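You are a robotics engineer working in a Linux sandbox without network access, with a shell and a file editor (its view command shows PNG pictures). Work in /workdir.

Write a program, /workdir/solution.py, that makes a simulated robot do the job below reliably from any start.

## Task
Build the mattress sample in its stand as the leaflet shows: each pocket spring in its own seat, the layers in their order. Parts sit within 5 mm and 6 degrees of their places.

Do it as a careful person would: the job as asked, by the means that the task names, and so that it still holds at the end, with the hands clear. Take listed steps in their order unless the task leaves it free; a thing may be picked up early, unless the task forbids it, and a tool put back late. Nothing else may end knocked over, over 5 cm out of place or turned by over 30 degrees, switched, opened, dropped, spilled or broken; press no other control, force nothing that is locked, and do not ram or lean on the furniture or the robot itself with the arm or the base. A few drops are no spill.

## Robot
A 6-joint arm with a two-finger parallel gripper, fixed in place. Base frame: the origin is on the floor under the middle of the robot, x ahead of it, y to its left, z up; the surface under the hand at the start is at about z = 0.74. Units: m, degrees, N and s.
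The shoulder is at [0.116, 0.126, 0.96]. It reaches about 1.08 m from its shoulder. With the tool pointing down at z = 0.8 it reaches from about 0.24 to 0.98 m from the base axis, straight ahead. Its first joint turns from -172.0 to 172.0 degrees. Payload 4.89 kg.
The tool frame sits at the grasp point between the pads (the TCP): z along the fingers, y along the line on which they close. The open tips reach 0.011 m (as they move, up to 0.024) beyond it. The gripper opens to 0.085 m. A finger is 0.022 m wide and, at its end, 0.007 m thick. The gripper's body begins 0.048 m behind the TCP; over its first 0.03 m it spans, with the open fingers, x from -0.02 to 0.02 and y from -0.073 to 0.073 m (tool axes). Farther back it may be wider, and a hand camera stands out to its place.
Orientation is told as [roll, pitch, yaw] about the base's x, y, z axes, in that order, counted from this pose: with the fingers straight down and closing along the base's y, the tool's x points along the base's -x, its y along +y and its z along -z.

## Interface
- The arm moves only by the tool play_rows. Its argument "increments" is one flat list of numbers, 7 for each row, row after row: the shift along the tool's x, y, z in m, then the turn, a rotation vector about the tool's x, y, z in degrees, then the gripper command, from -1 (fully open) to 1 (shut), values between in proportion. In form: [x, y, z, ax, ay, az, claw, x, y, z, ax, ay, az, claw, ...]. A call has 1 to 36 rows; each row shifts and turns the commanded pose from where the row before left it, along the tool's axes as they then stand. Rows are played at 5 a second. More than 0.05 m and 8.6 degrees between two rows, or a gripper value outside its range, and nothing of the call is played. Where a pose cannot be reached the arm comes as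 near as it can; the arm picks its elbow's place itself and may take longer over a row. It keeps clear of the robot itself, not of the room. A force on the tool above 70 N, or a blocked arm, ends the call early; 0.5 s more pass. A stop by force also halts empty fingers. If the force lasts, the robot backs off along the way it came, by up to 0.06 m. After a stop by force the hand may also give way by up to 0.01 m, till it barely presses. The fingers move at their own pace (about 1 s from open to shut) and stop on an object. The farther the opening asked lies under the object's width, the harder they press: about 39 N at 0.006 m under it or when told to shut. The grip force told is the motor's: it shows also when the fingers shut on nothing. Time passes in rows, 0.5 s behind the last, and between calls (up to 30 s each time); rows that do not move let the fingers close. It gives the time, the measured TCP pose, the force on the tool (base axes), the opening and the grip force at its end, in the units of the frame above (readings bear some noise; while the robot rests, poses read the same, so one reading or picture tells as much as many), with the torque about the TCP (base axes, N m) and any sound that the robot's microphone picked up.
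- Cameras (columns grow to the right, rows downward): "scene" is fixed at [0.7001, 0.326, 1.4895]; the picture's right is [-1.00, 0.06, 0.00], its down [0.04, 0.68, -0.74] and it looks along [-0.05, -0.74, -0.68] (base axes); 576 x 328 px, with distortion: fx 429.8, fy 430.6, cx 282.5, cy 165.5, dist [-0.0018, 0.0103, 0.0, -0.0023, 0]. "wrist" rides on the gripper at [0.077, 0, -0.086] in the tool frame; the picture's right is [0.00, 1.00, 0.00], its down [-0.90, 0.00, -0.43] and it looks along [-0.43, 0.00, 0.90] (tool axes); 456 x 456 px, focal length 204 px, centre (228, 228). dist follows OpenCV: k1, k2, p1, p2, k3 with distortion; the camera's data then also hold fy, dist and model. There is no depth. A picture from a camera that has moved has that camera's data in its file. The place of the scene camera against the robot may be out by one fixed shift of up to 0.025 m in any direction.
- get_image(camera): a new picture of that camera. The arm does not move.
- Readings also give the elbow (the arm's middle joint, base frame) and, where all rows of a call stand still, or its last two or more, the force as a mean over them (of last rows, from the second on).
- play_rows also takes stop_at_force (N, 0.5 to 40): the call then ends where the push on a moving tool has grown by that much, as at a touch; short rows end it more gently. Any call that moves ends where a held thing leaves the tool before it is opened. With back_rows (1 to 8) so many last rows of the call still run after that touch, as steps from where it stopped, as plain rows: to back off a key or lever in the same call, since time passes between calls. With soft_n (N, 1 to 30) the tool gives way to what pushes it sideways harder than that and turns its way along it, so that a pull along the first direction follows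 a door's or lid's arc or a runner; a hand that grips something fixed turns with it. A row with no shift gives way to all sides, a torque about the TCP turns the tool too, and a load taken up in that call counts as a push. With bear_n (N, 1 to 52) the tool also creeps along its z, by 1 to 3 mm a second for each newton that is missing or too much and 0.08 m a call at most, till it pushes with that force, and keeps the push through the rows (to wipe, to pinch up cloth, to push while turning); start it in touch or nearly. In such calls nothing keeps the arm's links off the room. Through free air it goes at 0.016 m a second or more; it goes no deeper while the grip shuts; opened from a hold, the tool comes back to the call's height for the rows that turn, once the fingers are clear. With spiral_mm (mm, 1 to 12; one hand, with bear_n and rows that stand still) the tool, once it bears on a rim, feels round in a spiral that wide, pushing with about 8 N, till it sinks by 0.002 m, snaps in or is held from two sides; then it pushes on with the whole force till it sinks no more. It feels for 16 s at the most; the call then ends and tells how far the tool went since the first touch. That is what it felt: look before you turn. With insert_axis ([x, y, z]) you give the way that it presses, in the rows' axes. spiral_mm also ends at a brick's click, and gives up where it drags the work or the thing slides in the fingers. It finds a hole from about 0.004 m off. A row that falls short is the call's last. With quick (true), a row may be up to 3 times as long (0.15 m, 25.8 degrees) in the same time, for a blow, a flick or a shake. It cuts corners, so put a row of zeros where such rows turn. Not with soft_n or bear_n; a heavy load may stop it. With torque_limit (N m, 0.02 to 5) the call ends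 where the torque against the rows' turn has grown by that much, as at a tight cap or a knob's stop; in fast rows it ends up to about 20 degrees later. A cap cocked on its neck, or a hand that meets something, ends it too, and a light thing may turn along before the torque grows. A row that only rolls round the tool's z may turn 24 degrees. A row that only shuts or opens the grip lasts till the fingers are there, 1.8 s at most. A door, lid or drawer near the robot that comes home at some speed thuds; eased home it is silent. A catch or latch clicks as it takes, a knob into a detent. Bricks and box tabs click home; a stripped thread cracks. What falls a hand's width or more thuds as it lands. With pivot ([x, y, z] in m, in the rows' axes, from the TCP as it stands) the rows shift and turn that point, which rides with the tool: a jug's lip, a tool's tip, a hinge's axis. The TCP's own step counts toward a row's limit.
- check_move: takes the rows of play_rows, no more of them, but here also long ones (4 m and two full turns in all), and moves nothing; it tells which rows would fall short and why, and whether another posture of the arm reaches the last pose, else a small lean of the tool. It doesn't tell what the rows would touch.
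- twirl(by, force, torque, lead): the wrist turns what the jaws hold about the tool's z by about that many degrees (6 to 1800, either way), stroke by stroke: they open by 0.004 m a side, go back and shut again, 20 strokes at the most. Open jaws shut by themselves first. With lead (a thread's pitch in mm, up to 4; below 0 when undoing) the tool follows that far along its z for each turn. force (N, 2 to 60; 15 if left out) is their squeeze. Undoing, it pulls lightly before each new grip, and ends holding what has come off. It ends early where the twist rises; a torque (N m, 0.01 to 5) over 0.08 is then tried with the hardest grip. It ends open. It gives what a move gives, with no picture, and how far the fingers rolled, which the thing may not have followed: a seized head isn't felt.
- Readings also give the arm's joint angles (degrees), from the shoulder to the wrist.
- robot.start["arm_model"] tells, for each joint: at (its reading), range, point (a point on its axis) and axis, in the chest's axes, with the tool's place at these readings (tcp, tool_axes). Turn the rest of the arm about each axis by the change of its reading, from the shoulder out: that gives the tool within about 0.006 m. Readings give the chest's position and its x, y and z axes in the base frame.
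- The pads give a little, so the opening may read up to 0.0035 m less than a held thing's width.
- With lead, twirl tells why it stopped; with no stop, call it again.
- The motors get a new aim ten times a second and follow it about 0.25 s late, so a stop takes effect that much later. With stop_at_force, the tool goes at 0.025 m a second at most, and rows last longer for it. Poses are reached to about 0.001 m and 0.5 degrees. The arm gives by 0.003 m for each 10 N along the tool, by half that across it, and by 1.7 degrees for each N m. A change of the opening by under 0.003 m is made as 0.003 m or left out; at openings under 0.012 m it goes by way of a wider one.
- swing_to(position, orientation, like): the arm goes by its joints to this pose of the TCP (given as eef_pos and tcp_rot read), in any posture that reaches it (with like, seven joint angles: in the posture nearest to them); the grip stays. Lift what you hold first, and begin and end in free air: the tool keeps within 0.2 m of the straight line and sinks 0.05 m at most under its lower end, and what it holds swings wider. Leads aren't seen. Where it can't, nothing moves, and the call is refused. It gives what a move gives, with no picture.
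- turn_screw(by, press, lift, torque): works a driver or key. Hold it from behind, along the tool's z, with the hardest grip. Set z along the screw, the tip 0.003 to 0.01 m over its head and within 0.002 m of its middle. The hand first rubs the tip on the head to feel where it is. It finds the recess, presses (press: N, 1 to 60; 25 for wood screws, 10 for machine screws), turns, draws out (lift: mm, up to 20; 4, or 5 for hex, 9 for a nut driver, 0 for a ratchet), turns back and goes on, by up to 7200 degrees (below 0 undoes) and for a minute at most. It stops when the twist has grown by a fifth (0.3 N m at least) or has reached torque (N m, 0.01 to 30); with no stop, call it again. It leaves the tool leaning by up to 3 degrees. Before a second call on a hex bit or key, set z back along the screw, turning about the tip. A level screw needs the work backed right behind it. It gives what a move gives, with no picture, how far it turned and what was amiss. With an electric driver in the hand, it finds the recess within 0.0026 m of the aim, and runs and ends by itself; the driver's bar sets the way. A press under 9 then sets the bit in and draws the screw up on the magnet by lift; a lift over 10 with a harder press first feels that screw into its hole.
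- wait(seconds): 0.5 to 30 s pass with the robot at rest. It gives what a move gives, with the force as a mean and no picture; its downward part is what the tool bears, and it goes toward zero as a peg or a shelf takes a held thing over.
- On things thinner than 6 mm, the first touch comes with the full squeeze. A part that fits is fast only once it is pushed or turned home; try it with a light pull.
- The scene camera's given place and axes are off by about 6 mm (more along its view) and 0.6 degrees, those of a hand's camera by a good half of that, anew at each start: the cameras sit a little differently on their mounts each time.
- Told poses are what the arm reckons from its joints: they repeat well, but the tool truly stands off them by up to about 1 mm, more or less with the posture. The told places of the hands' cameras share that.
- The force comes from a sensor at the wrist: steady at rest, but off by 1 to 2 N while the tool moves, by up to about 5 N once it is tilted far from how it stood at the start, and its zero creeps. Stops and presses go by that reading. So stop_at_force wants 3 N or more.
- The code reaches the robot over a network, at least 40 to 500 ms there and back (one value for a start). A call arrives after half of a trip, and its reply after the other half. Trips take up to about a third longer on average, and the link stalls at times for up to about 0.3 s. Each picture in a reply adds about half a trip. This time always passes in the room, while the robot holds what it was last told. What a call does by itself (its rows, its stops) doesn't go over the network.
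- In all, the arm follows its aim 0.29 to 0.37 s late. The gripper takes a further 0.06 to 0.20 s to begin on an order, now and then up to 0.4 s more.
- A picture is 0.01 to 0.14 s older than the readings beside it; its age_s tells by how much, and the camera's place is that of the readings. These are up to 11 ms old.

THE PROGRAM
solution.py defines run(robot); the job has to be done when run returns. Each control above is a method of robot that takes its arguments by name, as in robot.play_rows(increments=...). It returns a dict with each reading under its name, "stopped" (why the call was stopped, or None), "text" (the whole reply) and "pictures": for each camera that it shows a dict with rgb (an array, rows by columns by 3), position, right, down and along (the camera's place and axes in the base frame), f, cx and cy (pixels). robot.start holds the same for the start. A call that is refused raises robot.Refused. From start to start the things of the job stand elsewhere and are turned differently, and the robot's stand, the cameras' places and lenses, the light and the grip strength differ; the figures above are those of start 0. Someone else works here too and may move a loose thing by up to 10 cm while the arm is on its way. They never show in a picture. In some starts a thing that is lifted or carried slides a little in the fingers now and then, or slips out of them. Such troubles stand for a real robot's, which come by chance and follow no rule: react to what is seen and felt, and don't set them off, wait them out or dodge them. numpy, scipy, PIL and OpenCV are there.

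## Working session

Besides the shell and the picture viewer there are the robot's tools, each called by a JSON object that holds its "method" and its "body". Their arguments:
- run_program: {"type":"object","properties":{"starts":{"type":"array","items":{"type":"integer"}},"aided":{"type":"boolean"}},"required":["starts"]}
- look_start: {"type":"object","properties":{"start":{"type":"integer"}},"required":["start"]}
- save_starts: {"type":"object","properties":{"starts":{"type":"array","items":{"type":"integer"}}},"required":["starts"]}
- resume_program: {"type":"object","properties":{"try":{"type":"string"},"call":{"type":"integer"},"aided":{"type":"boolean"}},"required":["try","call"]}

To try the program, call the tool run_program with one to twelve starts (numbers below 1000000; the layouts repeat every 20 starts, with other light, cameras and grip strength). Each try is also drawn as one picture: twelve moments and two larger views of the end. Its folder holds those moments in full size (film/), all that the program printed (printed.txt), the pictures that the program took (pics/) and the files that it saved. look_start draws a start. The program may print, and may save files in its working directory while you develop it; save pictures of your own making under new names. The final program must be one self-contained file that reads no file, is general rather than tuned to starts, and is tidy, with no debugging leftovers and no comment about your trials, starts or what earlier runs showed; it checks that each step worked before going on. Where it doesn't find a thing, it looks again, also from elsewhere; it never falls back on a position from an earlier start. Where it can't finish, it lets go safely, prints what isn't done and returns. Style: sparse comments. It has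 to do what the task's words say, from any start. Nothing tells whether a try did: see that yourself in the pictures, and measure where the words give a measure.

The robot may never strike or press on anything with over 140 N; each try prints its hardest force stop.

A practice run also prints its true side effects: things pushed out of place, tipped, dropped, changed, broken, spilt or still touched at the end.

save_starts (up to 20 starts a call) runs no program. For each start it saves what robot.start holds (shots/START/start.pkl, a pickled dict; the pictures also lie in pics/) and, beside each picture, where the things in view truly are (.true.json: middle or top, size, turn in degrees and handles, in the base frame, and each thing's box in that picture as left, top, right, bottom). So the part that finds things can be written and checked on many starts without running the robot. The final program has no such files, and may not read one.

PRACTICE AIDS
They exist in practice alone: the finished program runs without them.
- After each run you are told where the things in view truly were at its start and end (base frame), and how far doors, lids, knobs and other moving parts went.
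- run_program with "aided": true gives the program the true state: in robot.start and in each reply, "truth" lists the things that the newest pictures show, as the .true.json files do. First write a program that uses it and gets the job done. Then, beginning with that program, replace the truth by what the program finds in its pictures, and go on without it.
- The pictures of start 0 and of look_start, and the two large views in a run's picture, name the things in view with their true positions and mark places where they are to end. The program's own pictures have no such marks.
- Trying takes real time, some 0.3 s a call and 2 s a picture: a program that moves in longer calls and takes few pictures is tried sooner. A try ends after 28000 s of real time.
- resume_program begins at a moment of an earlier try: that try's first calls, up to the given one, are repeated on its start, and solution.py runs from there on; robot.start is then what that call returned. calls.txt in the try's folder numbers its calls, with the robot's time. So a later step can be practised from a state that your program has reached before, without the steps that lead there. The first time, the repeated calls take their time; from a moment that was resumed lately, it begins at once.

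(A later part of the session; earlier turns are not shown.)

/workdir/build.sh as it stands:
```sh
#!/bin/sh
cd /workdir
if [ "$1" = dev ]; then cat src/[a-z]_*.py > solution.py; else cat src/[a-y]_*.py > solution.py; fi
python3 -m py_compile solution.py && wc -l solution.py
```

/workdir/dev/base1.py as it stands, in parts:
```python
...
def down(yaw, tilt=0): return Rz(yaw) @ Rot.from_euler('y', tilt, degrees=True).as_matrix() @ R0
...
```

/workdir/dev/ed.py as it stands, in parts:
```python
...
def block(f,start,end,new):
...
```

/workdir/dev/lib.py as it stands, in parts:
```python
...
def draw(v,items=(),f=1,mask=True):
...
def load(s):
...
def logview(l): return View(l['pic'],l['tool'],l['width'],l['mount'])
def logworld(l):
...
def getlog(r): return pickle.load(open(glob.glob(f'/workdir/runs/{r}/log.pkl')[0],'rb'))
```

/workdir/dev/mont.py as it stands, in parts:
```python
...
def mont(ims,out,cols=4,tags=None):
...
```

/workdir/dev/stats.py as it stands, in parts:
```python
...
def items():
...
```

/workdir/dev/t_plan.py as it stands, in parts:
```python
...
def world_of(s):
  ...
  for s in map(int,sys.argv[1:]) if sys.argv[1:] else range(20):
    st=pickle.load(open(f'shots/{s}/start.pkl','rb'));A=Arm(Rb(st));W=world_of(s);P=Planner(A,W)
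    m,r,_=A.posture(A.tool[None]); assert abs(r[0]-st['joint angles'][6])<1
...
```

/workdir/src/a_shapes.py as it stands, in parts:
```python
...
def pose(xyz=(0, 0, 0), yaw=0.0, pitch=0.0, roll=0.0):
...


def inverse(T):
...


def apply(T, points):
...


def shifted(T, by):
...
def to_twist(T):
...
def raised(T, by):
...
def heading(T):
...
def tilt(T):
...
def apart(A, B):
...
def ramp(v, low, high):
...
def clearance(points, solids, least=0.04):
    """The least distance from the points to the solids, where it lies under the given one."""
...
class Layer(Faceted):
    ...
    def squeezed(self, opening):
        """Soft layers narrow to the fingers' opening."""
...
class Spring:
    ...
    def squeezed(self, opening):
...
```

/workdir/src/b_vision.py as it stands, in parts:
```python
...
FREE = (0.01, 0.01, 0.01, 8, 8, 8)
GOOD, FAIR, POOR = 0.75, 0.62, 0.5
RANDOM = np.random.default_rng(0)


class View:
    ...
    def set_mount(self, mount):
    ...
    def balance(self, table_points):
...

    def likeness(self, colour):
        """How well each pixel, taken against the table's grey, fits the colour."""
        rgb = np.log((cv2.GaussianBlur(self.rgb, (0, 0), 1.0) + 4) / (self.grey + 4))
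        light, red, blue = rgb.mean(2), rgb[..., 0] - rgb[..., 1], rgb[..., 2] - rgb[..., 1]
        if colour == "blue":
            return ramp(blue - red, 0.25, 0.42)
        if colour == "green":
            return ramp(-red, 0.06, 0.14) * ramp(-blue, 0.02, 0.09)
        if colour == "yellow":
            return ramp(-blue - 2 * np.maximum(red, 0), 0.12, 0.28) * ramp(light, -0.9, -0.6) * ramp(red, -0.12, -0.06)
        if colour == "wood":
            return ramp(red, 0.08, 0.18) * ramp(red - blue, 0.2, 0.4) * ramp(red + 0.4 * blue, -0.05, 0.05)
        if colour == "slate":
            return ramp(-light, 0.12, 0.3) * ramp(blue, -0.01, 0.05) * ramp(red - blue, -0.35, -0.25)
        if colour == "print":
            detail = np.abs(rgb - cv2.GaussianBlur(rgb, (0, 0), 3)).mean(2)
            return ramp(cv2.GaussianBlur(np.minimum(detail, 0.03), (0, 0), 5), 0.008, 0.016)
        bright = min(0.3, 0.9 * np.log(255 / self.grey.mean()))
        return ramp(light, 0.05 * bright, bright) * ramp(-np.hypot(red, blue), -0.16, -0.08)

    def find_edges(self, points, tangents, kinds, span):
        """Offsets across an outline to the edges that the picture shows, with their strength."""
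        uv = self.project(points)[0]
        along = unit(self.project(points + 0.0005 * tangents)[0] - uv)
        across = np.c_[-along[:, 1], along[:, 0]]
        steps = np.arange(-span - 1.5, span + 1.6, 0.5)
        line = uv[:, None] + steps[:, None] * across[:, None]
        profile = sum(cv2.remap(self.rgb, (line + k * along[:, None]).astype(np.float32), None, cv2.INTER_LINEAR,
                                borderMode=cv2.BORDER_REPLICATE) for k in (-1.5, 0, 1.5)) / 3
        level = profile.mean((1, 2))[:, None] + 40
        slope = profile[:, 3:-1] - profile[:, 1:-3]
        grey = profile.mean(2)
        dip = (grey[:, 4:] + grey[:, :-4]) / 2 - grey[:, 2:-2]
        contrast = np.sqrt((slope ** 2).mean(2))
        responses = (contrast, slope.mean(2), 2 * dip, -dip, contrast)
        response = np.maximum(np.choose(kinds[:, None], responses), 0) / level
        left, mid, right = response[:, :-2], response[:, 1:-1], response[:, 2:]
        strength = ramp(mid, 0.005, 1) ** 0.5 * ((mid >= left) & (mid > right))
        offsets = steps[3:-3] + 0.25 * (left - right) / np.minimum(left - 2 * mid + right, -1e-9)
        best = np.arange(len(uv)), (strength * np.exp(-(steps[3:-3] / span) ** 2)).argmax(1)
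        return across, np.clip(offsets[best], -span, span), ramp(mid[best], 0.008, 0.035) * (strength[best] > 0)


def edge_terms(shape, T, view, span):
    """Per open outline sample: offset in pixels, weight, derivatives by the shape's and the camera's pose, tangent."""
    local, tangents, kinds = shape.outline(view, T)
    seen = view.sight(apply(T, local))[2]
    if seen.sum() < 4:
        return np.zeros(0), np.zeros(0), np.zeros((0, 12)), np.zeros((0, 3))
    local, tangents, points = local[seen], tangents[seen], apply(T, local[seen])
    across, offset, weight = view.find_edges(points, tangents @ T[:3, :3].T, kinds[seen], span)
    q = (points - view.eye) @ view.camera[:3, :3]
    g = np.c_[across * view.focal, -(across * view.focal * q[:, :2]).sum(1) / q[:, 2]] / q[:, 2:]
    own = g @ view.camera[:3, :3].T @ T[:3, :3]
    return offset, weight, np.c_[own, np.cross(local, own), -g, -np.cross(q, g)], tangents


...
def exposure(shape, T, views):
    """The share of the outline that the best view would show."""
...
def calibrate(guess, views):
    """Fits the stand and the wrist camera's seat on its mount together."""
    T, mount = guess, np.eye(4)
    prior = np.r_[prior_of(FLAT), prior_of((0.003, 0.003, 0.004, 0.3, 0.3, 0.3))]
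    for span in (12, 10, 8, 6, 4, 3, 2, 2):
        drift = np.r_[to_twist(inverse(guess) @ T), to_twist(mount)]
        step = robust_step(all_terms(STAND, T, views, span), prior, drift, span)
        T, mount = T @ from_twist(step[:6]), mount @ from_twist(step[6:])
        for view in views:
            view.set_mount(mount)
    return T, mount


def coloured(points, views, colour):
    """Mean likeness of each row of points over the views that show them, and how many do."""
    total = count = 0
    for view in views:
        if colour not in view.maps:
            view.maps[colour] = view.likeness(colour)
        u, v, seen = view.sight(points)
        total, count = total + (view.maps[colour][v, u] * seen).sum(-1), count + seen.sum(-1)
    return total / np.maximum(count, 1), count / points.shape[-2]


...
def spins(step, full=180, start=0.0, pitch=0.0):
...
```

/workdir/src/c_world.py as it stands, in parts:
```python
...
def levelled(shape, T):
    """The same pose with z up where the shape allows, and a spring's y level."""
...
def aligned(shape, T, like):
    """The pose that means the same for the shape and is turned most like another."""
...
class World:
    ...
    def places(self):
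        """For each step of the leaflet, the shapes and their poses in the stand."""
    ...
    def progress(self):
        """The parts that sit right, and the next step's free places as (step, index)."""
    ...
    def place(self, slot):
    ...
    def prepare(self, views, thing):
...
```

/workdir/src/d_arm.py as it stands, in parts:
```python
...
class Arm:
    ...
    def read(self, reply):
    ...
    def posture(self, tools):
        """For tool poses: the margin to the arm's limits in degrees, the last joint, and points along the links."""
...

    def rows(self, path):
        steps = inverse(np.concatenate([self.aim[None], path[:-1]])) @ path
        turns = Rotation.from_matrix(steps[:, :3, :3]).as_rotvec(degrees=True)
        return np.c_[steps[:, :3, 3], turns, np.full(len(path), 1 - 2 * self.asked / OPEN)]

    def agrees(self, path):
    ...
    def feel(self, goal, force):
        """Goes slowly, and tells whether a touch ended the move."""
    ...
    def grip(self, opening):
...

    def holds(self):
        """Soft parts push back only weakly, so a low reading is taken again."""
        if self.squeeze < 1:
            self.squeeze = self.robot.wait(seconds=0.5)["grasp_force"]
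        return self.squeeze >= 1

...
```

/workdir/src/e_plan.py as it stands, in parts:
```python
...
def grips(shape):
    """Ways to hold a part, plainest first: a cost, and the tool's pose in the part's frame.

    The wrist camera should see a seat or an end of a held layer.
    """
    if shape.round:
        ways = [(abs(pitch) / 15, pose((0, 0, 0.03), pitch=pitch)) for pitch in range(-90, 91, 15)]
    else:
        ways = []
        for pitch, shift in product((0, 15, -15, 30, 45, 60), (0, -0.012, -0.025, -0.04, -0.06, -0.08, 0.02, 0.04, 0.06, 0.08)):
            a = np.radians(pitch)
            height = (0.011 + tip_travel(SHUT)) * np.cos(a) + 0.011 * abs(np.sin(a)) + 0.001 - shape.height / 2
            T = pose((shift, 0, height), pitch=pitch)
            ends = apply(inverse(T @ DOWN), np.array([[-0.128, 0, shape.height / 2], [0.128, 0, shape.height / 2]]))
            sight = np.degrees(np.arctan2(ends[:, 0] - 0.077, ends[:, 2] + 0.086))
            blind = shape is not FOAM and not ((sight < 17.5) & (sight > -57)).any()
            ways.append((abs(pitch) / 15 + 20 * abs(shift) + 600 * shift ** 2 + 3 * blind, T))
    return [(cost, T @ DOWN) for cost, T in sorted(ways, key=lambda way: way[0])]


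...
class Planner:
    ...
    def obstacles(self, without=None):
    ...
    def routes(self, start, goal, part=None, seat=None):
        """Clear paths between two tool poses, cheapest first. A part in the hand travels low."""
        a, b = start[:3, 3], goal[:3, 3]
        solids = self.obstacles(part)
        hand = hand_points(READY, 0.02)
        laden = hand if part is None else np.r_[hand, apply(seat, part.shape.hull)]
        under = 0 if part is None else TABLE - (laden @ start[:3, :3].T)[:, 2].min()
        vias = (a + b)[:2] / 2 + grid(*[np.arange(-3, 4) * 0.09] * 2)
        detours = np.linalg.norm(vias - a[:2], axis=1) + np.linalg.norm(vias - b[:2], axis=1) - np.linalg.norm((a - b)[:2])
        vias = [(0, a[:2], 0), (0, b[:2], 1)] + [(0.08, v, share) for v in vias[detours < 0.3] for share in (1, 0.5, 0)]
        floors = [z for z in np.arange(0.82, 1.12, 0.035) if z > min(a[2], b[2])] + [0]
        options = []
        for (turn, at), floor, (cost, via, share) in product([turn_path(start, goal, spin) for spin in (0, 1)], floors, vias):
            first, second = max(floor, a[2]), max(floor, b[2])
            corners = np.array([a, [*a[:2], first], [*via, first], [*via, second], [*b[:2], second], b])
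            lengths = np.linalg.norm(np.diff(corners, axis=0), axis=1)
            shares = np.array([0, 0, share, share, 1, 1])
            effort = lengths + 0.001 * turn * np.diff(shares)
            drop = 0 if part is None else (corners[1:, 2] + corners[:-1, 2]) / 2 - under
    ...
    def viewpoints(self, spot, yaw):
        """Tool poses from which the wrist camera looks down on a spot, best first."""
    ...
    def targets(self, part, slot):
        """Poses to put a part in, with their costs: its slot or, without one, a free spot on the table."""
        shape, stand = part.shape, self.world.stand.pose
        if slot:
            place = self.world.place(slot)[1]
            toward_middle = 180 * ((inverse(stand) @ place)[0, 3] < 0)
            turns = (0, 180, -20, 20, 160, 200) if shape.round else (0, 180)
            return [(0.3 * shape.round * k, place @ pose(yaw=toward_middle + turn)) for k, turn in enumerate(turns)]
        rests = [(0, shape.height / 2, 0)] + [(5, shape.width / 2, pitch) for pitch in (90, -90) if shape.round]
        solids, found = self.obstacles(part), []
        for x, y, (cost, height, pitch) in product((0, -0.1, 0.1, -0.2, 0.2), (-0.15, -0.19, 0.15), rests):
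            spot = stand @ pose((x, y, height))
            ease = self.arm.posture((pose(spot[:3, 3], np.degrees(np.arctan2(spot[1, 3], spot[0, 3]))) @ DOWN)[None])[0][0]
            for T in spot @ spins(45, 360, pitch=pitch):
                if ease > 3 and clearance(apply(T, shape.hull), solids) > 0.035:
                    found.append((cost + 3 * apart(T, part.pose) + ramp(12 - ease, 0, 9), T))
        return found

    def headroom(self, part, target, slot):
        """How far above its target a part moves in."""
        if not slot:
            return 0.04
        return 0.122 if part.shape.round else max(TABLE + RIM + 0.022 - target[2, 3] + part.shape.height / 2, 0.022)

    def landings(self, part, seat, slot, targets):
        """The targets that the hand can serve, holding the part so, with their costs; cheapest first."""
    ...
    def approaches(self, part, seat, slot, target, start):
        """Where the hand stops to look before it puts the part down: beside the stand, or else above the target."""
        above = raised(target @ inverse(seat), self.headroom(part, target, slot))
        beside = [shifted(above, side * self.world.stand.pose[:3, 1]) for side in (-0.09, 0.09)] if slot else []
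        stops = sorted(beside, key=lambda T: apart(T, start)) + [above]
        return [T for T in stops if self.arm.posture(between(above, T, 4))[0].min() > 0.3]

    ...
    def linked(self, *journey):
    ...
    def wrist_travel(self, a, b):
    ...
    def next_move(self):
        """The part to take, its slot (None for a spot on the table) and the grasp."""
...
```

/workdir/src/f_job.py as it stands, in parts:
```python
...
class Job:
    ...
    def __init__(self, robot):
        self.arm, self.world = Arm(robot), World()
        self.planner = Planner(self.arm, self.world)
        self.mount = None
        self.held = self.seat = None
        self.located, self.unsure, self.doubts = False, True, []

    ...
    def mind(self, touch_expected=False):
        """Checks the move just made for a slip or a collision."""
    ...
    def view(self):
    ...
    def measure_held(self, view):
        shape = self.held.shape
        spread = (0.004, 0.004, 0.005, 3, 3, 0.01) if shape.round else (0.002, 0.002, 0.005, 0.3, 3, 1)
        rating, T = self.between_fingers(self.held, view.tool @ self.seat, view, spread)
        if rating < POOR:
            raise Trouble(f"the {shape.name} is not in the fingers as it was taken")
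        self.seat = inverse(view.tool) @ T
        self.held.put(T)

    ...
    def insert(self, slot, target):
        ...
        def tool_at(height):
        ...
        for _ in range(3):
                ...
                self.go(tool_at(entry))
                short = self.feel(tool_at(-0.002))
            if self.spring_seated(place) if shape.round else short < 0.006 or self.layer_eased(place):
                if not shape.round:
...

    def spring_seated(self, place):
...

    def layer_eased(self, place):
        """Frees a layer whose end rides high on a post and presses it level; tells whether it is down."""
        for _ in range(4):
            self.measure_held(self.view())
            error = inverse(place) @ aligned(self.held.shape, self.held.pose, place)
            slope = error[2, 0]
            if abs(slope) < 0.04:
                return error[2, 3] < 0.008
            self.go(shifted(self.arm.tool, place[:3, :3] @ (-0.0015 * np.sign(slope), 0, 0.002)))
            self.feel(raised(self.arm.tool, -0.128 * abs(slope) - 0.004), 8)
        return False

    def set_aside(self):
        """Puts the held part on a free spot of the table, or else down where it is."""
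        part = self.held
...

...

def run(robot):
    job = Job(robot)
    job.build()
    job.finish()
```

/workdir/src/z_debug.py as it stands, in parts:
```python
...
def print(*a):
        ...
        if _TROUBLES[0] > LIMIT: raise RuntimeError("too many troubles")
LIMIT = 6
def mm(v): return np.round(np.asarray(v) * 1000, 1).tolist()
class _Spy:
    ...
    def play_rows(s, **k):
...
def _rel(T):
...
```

View /workdir/pics/w.png

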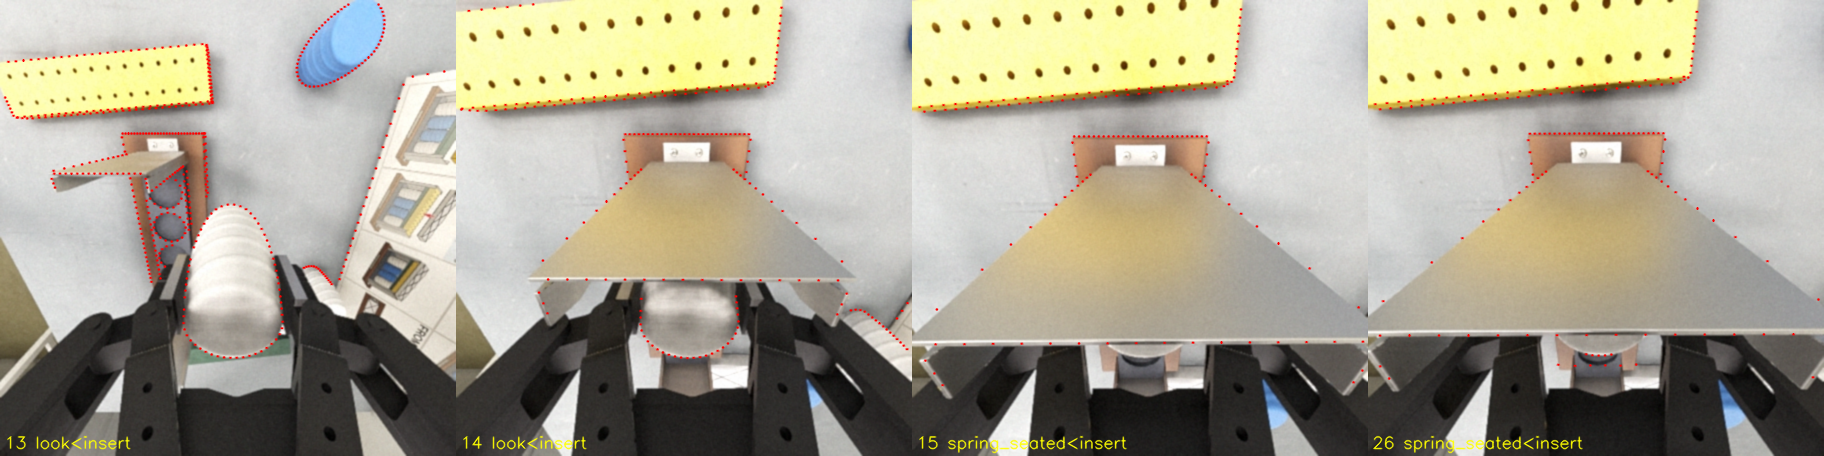

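```bash
cd /workdir && for s in 1 6 18; do echo == $s; grep -v "track\|stays\|fingers" runs/013_start$s/debug.txt | grep -B12 -A9 "stopped off" | grep -v " go \[\| stop " | sed -e 's/ cam .*//' | cut -c1-170; done; grep -c layer_eased runs/013*/debug.txt
```

```text
== 1
   feel [0.1, 1.4, -70.5] [-0.43, -0.08, 0.11] [-1.0, -0.3, 0.0]
 pic 11 call 39 t 77.5 ['layer_eased', 'insert'] z 0.859 w 0.0337 f 7.6
   held [-1.6, 0.6, 14.5] [-0.1, 5.3, -0.0] at [-0.0, 0.9, 102.7] yaw -0.1 tilt 4.8 err [1.2, 0.1, 1.0] tilt 5
   feel [0.0, -0.2, 0.3] [0.0, 0.0, -0.0] [-0.6, 0.3, -0.2]
 pic 12 call 42 t 80.5 ['layer_eased', 'insert'] z 0.846 w 0.0337 f 8.1
   held [-1.8, 1.0, 14.4] [-0.1, 5.3, -0.0] at [1.3, 0.5, 89.9] yaw -0.1 tilt 4.8 err [0.5, 0.7, 1.2] tilt 5
   feel [-0.7, 0.3, -0.7] [-0.1, -0.4, -0.0] [-1.1, 2.9, 1.6]
 pic 13 call 45 t 83.4 ['layer_eased', 'insert'] z 0.834 w 0.0337 f 8.4
   held [-1.0, 1.0, 14.5] [-0.1, -0.2, -0.0] at [1.6, 1.2, 77.7] yaw -0.1 tilt 1.0 err [0.8, 1.3, 1.0] tilt 1
PRINT The base foam stopped off its place; lifting it again.
 pic 14 call 47 t 87.3 ['look', 'insert'] z 0.970 w 0.0337 f 7.9
   held [-1.8, 1.0, 14.8] [-0.1, 15.9, 0.0] at [3.2, 0.9, 213.9] yaw 0.1 tilt 15.3 err [0.4, 1.0, 0.2] tilt 15
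 pic 15 call 50 t 94.2 ['set_aside', 'transfer'] z 0.807 w 0.0337 f 8.1
   held [-1.6, 1.1, 15.0] [-0.1, 15.8, 0.1] at [-0.9, -150.2, 51.4] yaw 0.1 tilt 0.1 err [0.2, 1.0, 0.7] tilt 0
   feel [0.2, 0.4, -0.6] [-0.36, 0.04, 0.01] [-1.2, 0.1, 0.6]
== 6
 pic 44 call 170 t 309.4 ['look', 'insert'] z 0.971 w 0.036 f 16.5
   held [-27.4, 0.1, 17.4] [-0.1, 4.0, -0.4] at [-1.4, 91.7, 213.1] yaw 179.6 tilt 4.1 err [-2.5, 0.2, 1.9] tilt 0
   feel [-0.2, -0.0, 0.3] [-0.1, 0.15, -0.03] [0.1, -0.1, 0.2]
 pic 45 call 175 t 315.1 ['look', 'insert'] z 0.953 w 0.036 f 16.9
   held [-27.0, -0.3, 17.8] [-0.1, 3.2, -0.1] at [0.3, 0.4, 196.5] yaw -179.7 tilt 0.7 err [-1.4, 0.1, 2.2] tilt 4
   feel [-2.9, -0.7, -45.1] [0.12, -0.36, 0.28] [1.5, 1.4, -1.2]
 pic 46 call 178 t 317.9 ['layer_eased', 'insert'] z 0.948 w 0.036 f 16.9
   held [-26.9, -0.0, 18.2] [-0.0, 4.4, 0.0] at [-0.5, 0.6, 191.0] yaw 179.9 tilt 0.9 err [-2.1, 0.4, 1.7] tilt 4
PRINT The felt pad stopped off its place; lifting it again.
 pic 47 call 180 t 319.6 ['look', 'insert'] z 0.969 w 0.036 f 16.5
   held [-25.9, -0.8, 19.8] [-0.0, 1.9, -0.1] at [1.0, 1.1, 209.7] yaw 179.9 tilt 1.4 err [-0.6, 0.8, 0.4] tilt 3
   feel [-0.1, 0.2, 0.1] [0.19, 0.06, 0.12] [0.2, -0.2, -0.2]
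 pic 48 call 183 t 322.6 ['look', 'insert'] z 0.957 w 0.036 f 16.7
   held [-25.0, -0.8, 18.9] [-0.1, -0.1, 0.2] at [0.9, -0.1, 198.1] yaw -179.8 tilt 2.0 err [0.7, 1.1, 0.8] tilt 2
== 18
 pic 37 call 142 t 254.0 ['look', 'insert'] z 0.969 w 0.0365 f 15.6
   held [-23.9, -0.2, 20.3] [0.0, 0.3, -0.1] at [-0.3, 90.3, 210.0] yaw -0.3 tilt 0.2 err [0.7, -0.9, -3.3] tilt 0
   feel [-0.0, -0.8, 0.1] [-0.14, -0.09, -0.22] [0.3, 0.0, -0.6]
 pic 38 call 147 t 259.4 ['look', 'insert'] z 0.958 w 0.0365 f 15.9
   held [-25.6, -1.0, 16.9] [0.0, 1.2, -0.3] at [1.8, -1.5, 202.5] yaw -0.0 tilt 0.9 err [2.1, -1.4, 0.2] tilt 0
   feel [-1.5, 0.7, -41.2] [-0.16, 0.16, 0.04] [-0.1, -0.4, -0.8]
 pic 39 call 150 t 262.2 ['layer_eased', 'insert'] z 0.942 w 0.0365 f 15.9
   held [-24.0, -1.0, 19.9] [-0.0, 0.3, -0.1] at [-0.9, 0.8, 184.1] yaw 0.2 tilt 0.7 err [1.5, -1.2, -2.2] tilt 1
PRINT The felt pad stopped off its place; lifting it again.
 pic 40 call 152 t 263.9 ['look', 'insert'] z 0.972 w 0.0365 f 15.8
   held [-24.1, -1.3, 19.3] [-0.0, 0.5, -0.2] at [-1.6, -0.4, 214.1] yaw 0.1 tilt 0.6 err [1.5, -1.7, -1.2] tilt 0
   feel [0.3, 1.0, 0.5] [-0.12, 0.11, -0.1] [-0.1, -0.5, -1.0]
 pic 41 call 155 t 266.6 ['look', 'insert'] z 0.957 w 0.0365 f 15.6
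   held [-25.0, -2.2, 13.9] [0.0, -0.6, -0.3] at [0.5, 0.1, 204.0] yaw -0.1 tilt 1.0 err [2.2, -2.7, 3.7] tilt 0
runs/013_start1/debug.txt:3
runs/013_start11/debug.txt:0
runs/013_start12/debug.txt:0
runs/013_start13/debug.txt:0
runs/013_start15/debug.txt:0
runs/013_start16/debug.txt:0
runs/013_start18/debug.txt:2
runs/013_start19/debug.txt:0
runs/013_start6/debug.txt:1
runs/013_start7/debug.txt:0
runs/013_start8/debug.txt:2
runs/013_start9/debug.txt:0
```

```bash
cd /workdir && cat > dev/show_held.py <<'EOF'
from dev.lib import *
import types
def true_T(l,shape,like):
    t=[t for t in l['truth'] if t['name']==shape.name][0]
    T=like.copy();T[:3,3]=t['centre'];return T,t
def job_of(l):
    W=logworld(l);v=logview(l);W.balance(v)
    J=Job.__new__(Job);J.world=W;J.held=W.parts[l['held']];J.seat=l['seat'];J.arm=types.SimpleNamespace(opening=l['width'],tool=l['tool'])
    return J,v
if __name__=='__main__':
  ims=[]
  for a in sys.argv[1:]:
    run,i=a.split(':');l=getlog(run)[int(i)];J,v=job_of(l)
    J.measure_held(v);s=J.held.shape.squeezed(l['width'])
    ims.append(draw(v,[(s,J.held.pose)],2,False)[:800,250:660])
  mont(ims,'pics/w.png',len(ims),tags=sys.argv[1:])
EOF
python3 -m dev.show_held 013_start6:44 013_start18:37 013_start18:38 013_start18:41
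```

```text
(no output)
```

View /workdir/pics/w.png

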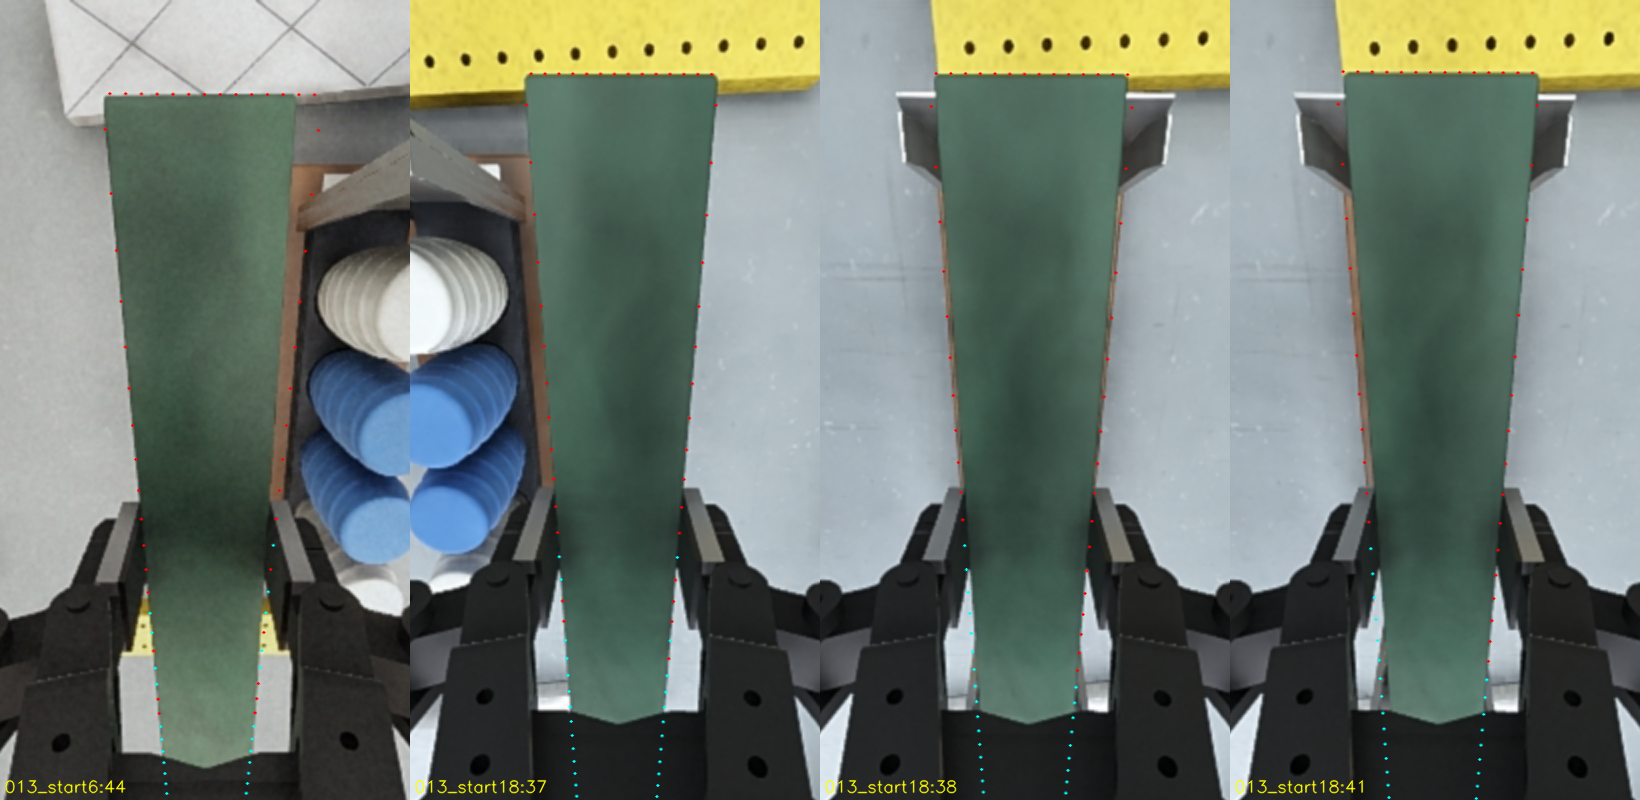

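```bash
cd /workdir && cat > dev/t_held.py <<'EOF'
from dev.show_held import *
from multiprocessing import Pool
def one(run):
    L=getlog(run);out=[];seat=None
    for i,l in enumerate(L):
        if l['held'] is None or l['truth'] is None or SH[l['held']].round: seat=None; continue
        J,v=job_of(l)
        if seat is not None: J.seat=seat
        t=[t for t in l['truth'] if t['name']==J.held.shape.name]
        if not t: continue
        t=t[0];lean=180-tilt(l['tool'])
        if lean>40: continue
        S=[s for s in l['truth'] if 'stand' in s['name']]
        R=J.world.stand.pose[:3,:3]
        try:
            J.measure_held(v);T=J.held.pose;seat=J.seat
            e=(T[:3,3]-t['centre']);se=np.r_[(J.world.stand.pose[:2,3]-S[0]['centre'][:2]),0] if S else 0
            sg=np.sign(l['tool'][:3,0]@R[:,0])
            out.append((run,i,J.held.shape.name,*((e-se)@R*1000*[sg,sg,1]),tilt(T)-t['tilt'],lean,l['width']))
        except Trouble as e: out.append((run,i,J.held.shape.name,*[np.nan]*4,lean,l['width']))
    return out
if __name__=='__main__':
    runs=[r.split('/')[1] for p in sys.argv[1:] for r in sorted(glob.glob(f'runs/{p}/log.pkl'))]
    R=sum(Pool(8).map(one,runs),[])
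    for n in('base foam','felt pad','latex layer','quilted top'):
        X=np.array([r[3:] for r in R if r[2]==n],float);ok=~np.isnan(X[:,0])
        print(n,len(X),'fail',(~ok).sum(),'mean',X[ok,:4].mean(0),'sd',X[ok,:4].std(0),'max',np.abs(X[ok,:4]).max(0),'w %.1f'%(1000*X[:,5].mean()))
    for r in R:
        if not(abs(r[3])<1.9 and abs(r[5])<4 and abs(r[6])<2): print(r[:3],np.round(r[3:8],1))
EOF
nproc; OMP_NUM_THREADS=1 python3 -m dev.t_held '010*' '013*'
python3 - <<'EOF'
from dev.ed import *
sub(B,'''    def find_edges(self, points, tangents, kinds, span):
        """Offsets across an outline to the edges that the picture shows, with their strength."""''','''    def find_edges(self, points, tangents, kinds, span, colour):
        """Offsets across an outline to the edges that the picture shows, with their strength."""''')
sub(B,'''        strength = ramp(mid, 0.005, 1) ** 0.5 * ((mid >= left) & (mid > right))
''','''        strength = ramp(mid, 0.005, 1) ** 0.5 * ((mid >= left) & (mid > right))
        if colour in VIVID:
            own = cv2.remap(self.map(colour), line.astype(np.float32), None, cv2.INTER_LINEAR, borderMode=cv2.BORDER_REPLICATE)
            strength *= 0.2 + np.abs(own[:, 6:] - own[:, :-6])
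''')
sub(B,'''    def likeness(self, colour):''','''    def map(self, colour):
        if colour not in self.maps:
            self.maps[colour] = self.likeness(colour).astype(np.float32)
        return self.maps[colour]

    def likeness(self, colour):''')
sub(B,'''        if colour not in view.maps:
            view.maps[colour] = view.likeness(colour)
''','')
sub(B,"view.maps[colour][v, u]","view.map(colour)[v, u]")
sub(B,"kinds[seen], span)","kinds[seen], span, shape.colour)")
sub(B,"GOOD, FAIR, POOR = 0.75, 0.62, 0.5\n","GOOD, FAIR, POOR = 0.75, 0.62, 0.5\nVIVID = (\"green\", \"yellow\", \"blue\")\n")
EOF
echo; OMP_NUM_THREADS=1 python3 -m dev.t_held '010*' '013*'
```

```text
2
base foam 62 fail 0 mean [-0.57  0.27 -0.38  0.17] sd [0.43 0.56 0.96 0.24] max [1.59 1.45 2.21 0.75] w 34.1
felt pad 73 fail 0 mean [-0.78  0.12 -0.71  0.25] sd [1.51 0.93 1.9  1.22] max [5.92 3.28 5.31 4.11] w 36.3
latex layer 41 fail 0 mean [-0.75 -0.14 -2.04  0.13] sd [0.58 0.68 1.06 0.59] max [1.58 1.27 4.71 1.26] w 34.5
quilted top 38 fail 0 mean [-0.58 -0.25 -1.42  0.16] sd [0.49 0.8  0.8  0.29] max [1.53 1.77 3.19 0.92] w 56.0
('010_start14', 45, 'felt pad') [-2.1 -0.2  1.1 -0.5 16.2]
('010_start14', 46, 'felt pad') [-2.7 -0.7  1.7 -0.5 16. ]
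('010_start14', 47, 'felt pad') [-3.   0.1 -0.9 -0.4 15.9]
('010_start14', 48, 'felt pad') [-3.  -0.4 -0.6  0.2 15.5]
('010_start14', 49, 'felt pad') [-3.8 -1.1  2.8 -1.2 15.1]
('010_start14', 50, 'felt pad') [-5.9  0.2 -0.3 -0.5 15. ]
('010_start14', 51, 'felt pad') [-5.9  0.6 -1.3 -0.4 16.4]
('010_start14', 53, 'felt pad') [-2.1 -0.3 -0.4  0.2 16.8]
('010_start2', 38, 'felt pad') [-1.9 -0.6  0.1  4.1  0.3]
('010_start2', 39, 'felt pad') [-0.5 -1.5  0.3 -3.8  4.4]
('010_start5', 51, 'felt pad') [ 0.4 -0.1 -4.4  1.1 30. ]
('010_start5', 59, 'felt pad') [ 2.5  0.2 -3.1  1.9 32.5]
('013_start15', 49, 'felt pad') [-1.   1.2  4.1  1.6 29. ]
('013_start16', 43, 'latex layer') [-0.1 -0.8 -4.7  0.6  0.2]
('013_start6', 44, 'felt pad') [-3.8 -1.1  1.9  4.1  0.3]
('013_start6', 45, 'felt pad') [-2.6 -1.1  2.2 -3.4  3.8]
('013_start6', 46, 'felt pad') [-3.4 -0.9  1.7 -3.1  3.5]
('013_start6', 47, 'felt pad') [-1.9 -0.5  0.4 -1.6  3.3]
('013_start8', 40, 'felt pad') [0.1 3.3 5.3 2.4 0.2]

base foam 62 fail 0 mean [-0.57  0.27 -0.38  0.17] sd [0.43 0.56 0.96 0.24] max [1.59 1.45 2.21 0.75] w 34.1
felt pad 73 fail 0 mean [-0.48  0.08 -1.94  0.26] sd [0.85 0.74 1.49 0.5 ] max [3.87 1.83 6.56 1.61] w 36.3
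latex layer 41 fail 0 mean [-0.75 -0.13 -2.08  0.13] sd [0.58 0.68 1.02 0.59] max [1.58 1.28 4.7  1.29] w 34.5
quilted top 38 fail 0 mean [-0.58 -0.25 -1.42  0.16] sd [0.49 0.8  0.8  0.29] max [1.53 1.77 3.19 0.92] w 56.0
('010_start14', 47, 'felt pad') [-2.   0.1 -0.8 -0.3 15.9]
('010_start14', 49, 'felt pad') [-2.  -0.3 -0.3 -0.  15.1]
('010_start14', 50, 'felt pad') [-2.3  0.2 -0.8  0.1 15. ]
('010_start5', 51, 'felt pad') [ 0.4 -0.1 -4.5  1.2 30. ]
('010_start5', 52, 'felt pad') [ 0.7  0.  -6.6 -0.2 28.8]
('010_start5', 53, 'felt pad') [ 3.9  0.1 -4.5  1.1 30.7]
('010_start5', 54, 'felt pad') [ 2.   0.  -4.3  0.2 30.8]
('010_start5', 55, 'felt pad') [ 1.1 -0.1 -4.4  1.2 31.8]
('010_start5', 58, 'felt pad') [-0.1  0.2 -4.6  1.2 31.1]
('010_start5', 59, 'felt pad') [-0.   0.1 -4.2  1.6 32.5]
('013_start16', 43, 'latex layer') [-0.1 -0.8 -4.7  0.6  0.2]
```

```bash
cd /workdir && cat > dev/t_bias.py <<'EOF'
from dev.lib import *
M=[];E={}
for f in sorted(glob.glob('runs/01[03]*/log.pkl')):
    run=f.split('/')[1];L=getlog(run);m=L[-1]['mount'];M.append(np.r_[m[:3,3]*1000,np.degrees(to_twist(m)[3:])])
    row={}
    for i,l in enumerate(L[:-1]):
        n=L[i+1]
        if l['truth'] is None or 180-tilt(l['tool'])>8: continue
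        S=[s for s in l['truth'] if 'stand' in s['name']]
        if not S or l['poses'][0] is None: continue
        se=np.r_[(l['poses'][0][:2,3]-S[0]['centre'][:2]),0]
        if l['held'] is not None and n['held']==l['held'] and l['tag'].startswith('look'):
            p=(l['tool']@n['seat'])[:3,3];k='held '+('spring' if SH[l['held']].round else 'layer')
        elif l['tag'].startswith('pick') and n['held'] is not None:
            p=(l['tool']@n['seat'])[:3,3];k='pick '+('spring' if SH[n['held']].round else 'layer')
        else: continue
        t=min(l['truth'],key=lambda t:np.linalg.norm(t['centre']-p));e=(p-t['centre']-se)@l['tool'][:3,:3]*1000
        if np.abs(e).max()<6: E.setdefault(k,[]).append(e);row.setdefault(k,[]).append(e[0])
    print(run,np.round(M[-1],2),{k:round(float(np.mean(v)),1) for k,v in row.items()})
print(np.mean(M,0),np.std(M,0))
for k,v in E.items(): print(k,len(v),np.mean(v,0),np.std(v,0))
EOF
python3 -m dev.t_bias
```

```text
010_start0 [-0.96  0.77  4.08 -0.1   0.02  0.23] {'pick layer': -0.7, 'held layer': -0.6, 'pick spring': -0.5, 'held spring': -0.6}
010_start10 [ 1.83  2.8   1.21 -0.02 -0.24 -0.25] {'pick layer': -0.2, 'held layer': -0.4, 'pick spring': -0.6, 'held spring': -0.4}
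010_start14 [ 2.54  0.01 -0.52 -0.   -0.22 -0.14] {'pick layer': -0.8, 'held layer': -0.5, 'pick spring': -0.4, 'held spring': -0.8}
010_start2 [ 0.02 -2.06 -1.93  0.06  0.13  0.13] {'pick layer': 0.7, 'held layer': -0.7, 'pick spring': 0.5, 'held spring': -0.0}
010_start3 [ 1.4  -0.97 -1.22 -0.2   0.24 -0.25] {'pick layer': -1.0, 'held layer': -0.7, 'pick spring': 0.2, 'held spring': -0.4}
010_start4 [-3.04 -3.17 -2.04 -0.12  0.07  0.14] {'pick layer': -0.9, 'held layer': -0.5, 'pick spring': -0.9, 'held spring': -0.6}
010_start5 [ 4.43  0.48 -0.54  0.01  0.27  0.05] {'pick layer': -0.6, 'held layer': -0.4, 'pick spring': -0.9, 'held spring': -0.4}
010_start9 [-0.92 -1.35 -2.09  0.03 -0.04 -0.44] {'pick layer': -0.2, 'held layer': -0.5, 'pick spring': 0.3, 'held spring': -0.2}
013_start1 [-2.35  1.05  2.26  0.51  0.05  0.29] {'pick layer': -0.8, 'held layer': -0.2, 'pick spring': -1.0, 'held spring': -0.9}
013_start11 [-1.6   3.48  6.69  0.11 -0.03  0.14] {'pick layer': 0.1, 'held layer': -0.9, 'pick spring': -0.6, 'held spring': -0.5}
013_start12 [-0.06  0.36  3.24  0.08  0.43 -0.19] {'pick layer': 0.4, 'held layer': 0.5}
013_start13 [ 2.45  3.67  1.53  0.03  0.25 -0.1 ] {'pick layer': -0.3, 'held layer': -0.6, 'pick spring': -0.7, 'held spring': -0.6}
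013_start15 [ 1.97  0.04 10.22 -0.08  0.14 -0.3 ] {'pick layer': -0.9, 'held layer': -0.5, 'pick spring': -1.0, 'held spring': -0.4}
013_start16 [-2.13  1.17 -4.02 -0.05  0.09  0.07] {'pick layer': -0.4, 'held layer': 0.1, 'pick spring': 0.4, 'held spring': -0.1}
013_start18 [-0.36  4.43  0.71  0.04 -0.26 -0.22] {'pick layer': -1.0, 'held layer': -1.0, 'pick spring': 0.1, 'held spring': -0.6}
013_start19 [-2.84  0.82 -1.34 -0.08 -0.09 -0.11] {'pick layer': 0.6, 'held layer': -0.2, 'pick spring': -0.4, 'held spring': -0.4}
013_start6 [-0.17  1.7   2.84  0.33  0.18  0.28] {'pick layer': 0.0, 'held layer': -1.7, 'pick spring': -0.1, 'held spring': -0.6}
013_start7 [-1.44  0.43  5.68  0.21 -0.21 -0.06] {'pick layer': -0.2, 'held layer': -0.7, 'pick spring': -0.6, 'held spring': -0.2}
013_start8 [-0.73 -0.5  -0.03  0.36 -0.39 -0.05] {'pick layer': -2.5, 'held layer': -0.9, 'pick spring': -0.7, 'held spring': -0.7}
013_start9 [-1.22 -1.45 -1.93 -0.    0.   -0.39] {'pick layer': -0.5, 'held layer': 0.3, 'pick spring': 0.4, 'held spring': 0.1}
[-0.16  0.59  1.14  0.06  0.02 -0.06] [1.96 1.91 3.44 0.17 0.2  0.21]
pick layer 67 [-0.56 -0.04  1.68] [0.94 0.53 0.84]
held layer 106 [-0.59 -0.05  1.1 ] [0.73 0.78 1.31]
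pick spring 92 [-0.37  0.2   0.68] [0.62 0.78 1.07]
held spring 148 [-0.43  0.03  0.04] [0.54 0.7  0.94]
```

```bash
cd /workdir && python3 - <<'EOF'
from dev.ed import *
sub(B,'''            view.set_mount(mount)
    return T, mount
''','''            view.set_mount(mount)
    return T, mount @ OUTLINE_BIAS
''')
sub(B,"RANDOM = np.random","OUTLINE_BIAS = pose((0, -0.00045, -0.0002))\nRANDOM = np.random")
sub(D,'''    def rows(self, path):
        steps = inverse(np.concatenate([self.aim[None], path[:-1]])) @ path
        turns = Rotation.from_matrix(steps[:, :3, :3]).as_rotvec(degrees=True)
        return np.c_[steps[:, :3, 3], turns, np.full(len(path), 1 - 2 * self.asked / OPEN)]
''','''    def rows(self, path, openings=None):
        steps = inverse(np.concatenate([self.aim[None], path[:-1]])) @ path
        turns = Rotation.from_matrix(steps[:, :3, :3]).as_rotvec(degrees=True)
        openings = np.full(len(path), self.asked) if openings is None else openings
        return np.c_[steps[:, :3, 3], turns, 1 - 2 * openings / OPEN]
''')
sub(D,'''    def holds(self):''','''    def let_go(self):
        """Opens slowly, since a soft part springs back and can catch on fingers that leave fast."""
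        self.asked = READY
        openings = np.r_[np.arange(SHUT + 0.003, 0.06, 0.003), 0.066, [READY] * 4]
        self.read(self.robot.play_rows(increments=self.rows(np.array([self.aim] * len(openings)), openings).ravel().tolist()))
        self.aim[:3, 3] = self.tool[:3, 3]

    def holds(self):''')
sub(F,'''        self.held = self.seat = None
        self.arm.grip(READY)''','''        self.held = self.seat = None
        self.arm.let_go()''')
sub(F,'''        shape = self.held.shape
        spread =''','''        shape = self.held.shape
        self.world.prepare([view], self.held)
        if exposure(shape, view.tool @ self.seat, [view]) < 0.2:
            return
        spread =''')
sub(F,"short = self.feel(tool_at(-0.002))\n            if self.spring_seated(place) if shape.round else short < 0.006 or self.layer_eased(place):",
      "short = self.feel(tool_at(-0.004))\n            if self.spring_seated(place) if shape.round else short < 0.007 or self.layer_eased(place):")
block(F,"    def layer_eased","    def set_aside",'''    def layer_eased(self, place):
        """Frees a layer whose end rides high on a post and presses it level; tells whether it is down."""
        for _ in range(5):
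            self.measure_held(self.view())
            error = inverse(place) @ aligned(self.held.shape, self.held.pose, place)
            slope, height = error[2, 0], error[2, 3]
            if abs(slope) < 0.04 and height < 0.006:
                return True
            away = -0.0012 * np.sign(slope) * (abs(slope) > 0.025)
            self.go(shifted(self.arm.tool, place[:3, :3] @ (away, 0, 0.002)))
            self.feel(raised(self.arm.tool, -max(height, 0) - 0.007), 8)
        return False

''')
block(E,"            toward_middle =","    def headroom",'''            x = (inverse(stand) @ place)[0, 3]
            if not shape.round:
                return [(0, place), (0, place @ pose(yaw=180))]
            # From beyond a post the wrist camera cannot see an outer seat.
            turns = product(((0, 0), (1.5 if abs(x) > 0.05 else 0.2, 180)), ((0, 0), (0.6, -20), (0.6, 20)))
            return [(a + b, place @ pose(yaw=180 * (x < 0) + side + skew)) for (a, side), (b, skew) in turns]
        rests = [(0, y, shape.height / 2, spins(45, 360)) for y in (-0.15, -0.19, 0.15)]
        if shape.round:
            # A spring that has to stay lying goes along the stand's front, where a leaning hand can stand it up.
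            rests += [(5, y, shape.width / 2, spins(180, 360, pitch=pitch)) for y in (-0.15, -0.19) for pitch in (90, -90)]
        solids, found = self.obstacles(part), []
        for x, (cost, y, height, turns) in product((0, -0.1, 0.1, -0.2, 0.2), rests):
            spot = stand @ pose((x, y, height))
            ease = self.arm.posture((pose(spot[:3, 3], np.degrees(np.arctan2(spot[1, 3], spot[0, 3]))) @ DOWN)[None])[0][0]
            for T in spot @ turns:
                if ease > 3 and apart(T, part.pose) > 0.06 and clearance(apply(T, shape.hull), solids) > 0.035:
                    found.append((cost + 3 * apart(T, part.pose) + ramp(12 - ease, 0, 9), T))
        return found

''')
EOF
cat > dev/t_lying.py <<'EOF'
from dev.t_plan import *
from multiprocessing import Pool
def one(a):
    s,seed=a;rng=np.random.default_rng(seed*100+s)
    st=pickle.load(open(f'shots/{s}/start.pkl','rb'));A=Arm(Rb(st));W=world_of(s);P=Planner(A,W)
    n=rng.integers(0,4);order=[0,1,2,3,4]
    for p,(sh,T) in list(zip(W.parts,sum(W.places(),[])))[:1+n]: p.put(T)
    part=W.parts[1+n];S=W.stand.pose
    for k in range(500):
        T=S@pose((rng.uniform(-.2,.2),rng.uniform(.07,.27),.0255),yaw=rng.uniform(0,360),pitch=90)
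        if clearance(apply(T,part.shape.hull),W.solids(part))>0.001: break
    part.put(levelled(part.shape,T));D=inverse(S)@T
    A.tool=next(P.viewpoints(S[:3,3],heading(S)+90));out=[f'{s} n{n} at {D[0,3]:.2f},{D[1,3]:.2f} ax {np.degrees(np.arctan2(D[1,2],D[0,2]))%180:.0f}:'];t0=time.time()
    for k in range(9):
        if min(W.progress()[1])[0]>1: break
        try: p,slot,tool,g=P.next_move()
        except Trouble: out.append('FAIL');break
        seat=inverse(g)
        opts=sorted(P.landings(p,seat,slot,P.targets(p,slot)),key=lambda o:o[0]+P.wrist_travel(tool,o[1]@g)/300)
        opts=[o for o in opts if any(P.linked(raised(tool,LIFT),x,p,seat) for x in P.approaches(p,seat,slot,o[1],tool))]
        target=opts[0][1]
        if p is part or not slot: out.append('%s%s(lean %.0f>%.0f)'%('S' if p is part else p.shape.colour,'!' if slot else '^' if tilt(target)<10 else '_',180-tilt(tool),180-tilt(target@g)))
        p.put(levelled(p.shape,target));A.tool=raised(target@g,HOVER)
    else: out.append('LOOP')
    return ' '.join(out)+' %.0fs'%(time.time()-t0)
if __name__=='__main__':
    for r in Pool(2).imap(one,[(s,int(k)) for k in sys.argv[1:] for s in range(20)]): print(r,flush=True)
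EOF
./build.sh dev; OMP_NUM_THREADS=1 timeout 560 python3 -m dev.t_lying 0
```

```text
1489 solution.py
0 n3 at 0.13,0.25 ax 38: S_(lean 15>15) S!(lean 60>30) 22s
1 n1 at -0.08,0.15 ax 118: S^(lean 30>60) S!(lean 0>0) 2s
2 n3 at -0.08,0.23 ax 33: S_(lean 15>15) S!(lean 60>30) 19s
3 n3 at -0.11,0.23 ax 30: S_(lean 15>15) S!(lean 60>30) 24s
4 n2 at -0.13,0.24 ax 16: S^(lean 45>45) S!(lean 0>0) 1s
5 n2 at 0.12,0.17 ax 103: S^(lean 30>60) S!(lean 15>15) 14s
6 n1 at -0.06,0.14 ax 135: S_(lean 15>15) S!(lean 60>30) 24s
7 n3 at -0.08,0.24 ax 2: S^(lean 30>60) S!(lean 0>0) 4s
8 n2 at -0.05,0.09 ax 172: yellow^(lean 0>0) FAIL 5s
9 n1 at -0.09,0.19 ax 100: S_(lean 15>15) S!(lean 60>30) 6s
10 n3 at -0.12,0.24 ax 54: S_(lean 15>15) S!(lean 60>30) 23s
11 n0 at -0.14,0.26 ax 25: S^(lean 45>45) S!(lean 0>0) 2s
12 n2 at -0.06,0.12 ax 61: S^(lean 45>45) S!(lean 0>0) 1s
13 n3 at 0.14,0.23 ax 94: S_(lean 0>0) S!(lean 60>30) 26s
14 n0 at 0.20,0.24 ax 155: S!(lean 60>30) 2s
15 n3 at 0.13,0.14 ax 16: S^(lean 30>60) S!(lean 0>0) 13s
16 n2 at -0.13,0.21 ax 56: S^(lean 30>60) S!(lean 0>0) 1s
17 n2 at -0.14,0.18 ax 133: S_(lean 15>15) S!(lean 60>30) 7s
18 n3 at 0.09,0.13 ax 30: S^(lean 45>45) S!(lean 0>0) 1s
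19 n2 at -0.08,0.21 ax 101: S_(lean 15>15) S!(lean 60>30) 23s
```

```bash
cd /workdir && python3 - <<'EOF'
from dev.ed import *
sub(E,'''        ways = [(abs(pitch) / 15, pose((0, 0, 0.03), pitch=pitch)) for pitch in range(-90, 91, 15)]
''','''        holds = ((0, 0.03, 0), (3, 0.03, 0.012), (4, 0, 0), (5, 0, 0.012))
        ways = [(cost + abs(pitch) / 15, pose((0, 0, level), pitch=pitch) @ pose((0, 0, back)))
                for (cost, level, back), pitch in product(holds, range(-90, 91, 15))]
''')
EOF
sed -i 's/rng.uniform(.07,.27)/rng.uniform(.07,.12)/; s/for s in range(20)\]/for s in range(0,20,2) for s in [s+int(k)%2]]/' dev/t_lying.py
./build.sh dev; OMP_NUM_THREADS=1 timeout 570 python3 -m dev.t_lying 1 2
```

```text
1491 solution.py
1 n1 at -0.06,0.11 ax 33: S!(lean 60>30) 1s
3 n2 at 0.10,0.12 ax 52: S^(lean 30>60) S!(lean 0>0) 14s
5 n1 at -0.09,0.09 ax 5: S^(lean 33>60) S!(lean 15>15) 9s
7 n0 at -0.16,0.11 ax 172: S^(lean 33>60) S!(lean 0>0) 5s
9 n2 at 0.00,0.10 ax 180: S^(lean 33>60) S!(lean 0>0) 14s
11 n1 at -0.06,0.11 ax 28: S!(lean 60>30) 1s
13 n1 at -0.02,0.12 ax 179: S^(lean 30>60) S!(lean 0>0) 4s
15 n2 at 0.05,0.11 ax 138: S!(lean 60>30) 1s
17 n0 at 0.14,0.09 ax 1: S^(lean 30>60) S!(lean 0>0) 5s
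19 n1 at 0.09,0.11 ax 52: S^(lean 30>60) S!(lean 0>0) 21s
0 n0 at 0.03,0.10 ax 10: S^(lean 61>30) S!(lean 0>0) 9s
2 n0 at -0.02,0.11 ax 67: S^(lean 30>60) S!(lean 0>0) 19s
4 n2 at -0.09,0.12 ax 95: S^(lean 45>45) S!(lean 0>0) 1s
6 n2 at -0.04,0.12 ax 116: S^(lean 30>60) S!(lean 0>0) 28s
8 n3 at 0.04,0.12 ax 17: S!(lean 60>30) 0s
10 n1 at -0.08,0.12 ax 152: S^(lean 45>45) S!(lean 0>0) 3s
12 n0 at 0.13,0.12 ax 33: S^(lean 30>60) S!(lean 0>0) 20s
14 n0 at -0.01,0.11 ax 167: S!(lean 60>30) 2s
16 n3 at 0.07,0.12 ax 18: S!(lean 60>30) 0s
18 n2 at 0.04,0.11 ax 49: S^(lean 45>45) S!(lean 0>0) 1s
```

```bash
cd /workdir && python3 - <<'EOF'
from dev.ed import *
sub(E,'''        stops = sorted(beside, key=lambda T: apart(T, start)) + [above]
''','''        solids = self.obstacles(part)

        def over_things(T):
            low = raised(T @ seat, TABLE + 0.03 + part.shape.height / 2 - (T @ seat)[2, 3])
            return clearance(apply(low, part.shape.hull), solids) < 0

        stops = sorted(beside, key=lambda T: (over_things(T), apart(T, start))) + [above]
''')
sub(Z,'''def run(robot):
    global SPY, JOB
''','''DROPS = 0.4
_insert, _dropped = Job.insert, set()
def _faulty(job, slot, target):
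    k = job.world.parts.index(job.held)
    if k not in _dropped:
        _dropped.add(k)
        if np.random.default_rng([k, int(1e5 * abs(job.mount[0, 3]))]).random() < DROPS:
            dbg("INJECT drop", job.held.shape.name, _rel(job.held.pose)); job.arm.grip(READY); job.arm.grip(SHUT); job.mind()
    return _insert(job, slot, target)
Job.insert = _faulty
def run(robot):
    global SPY, JOB
''')
sub(Z,"LIMIT = 6","LIMIT = 10")
EOF
./build.sh dev
```

```text
1507 solution.py
```

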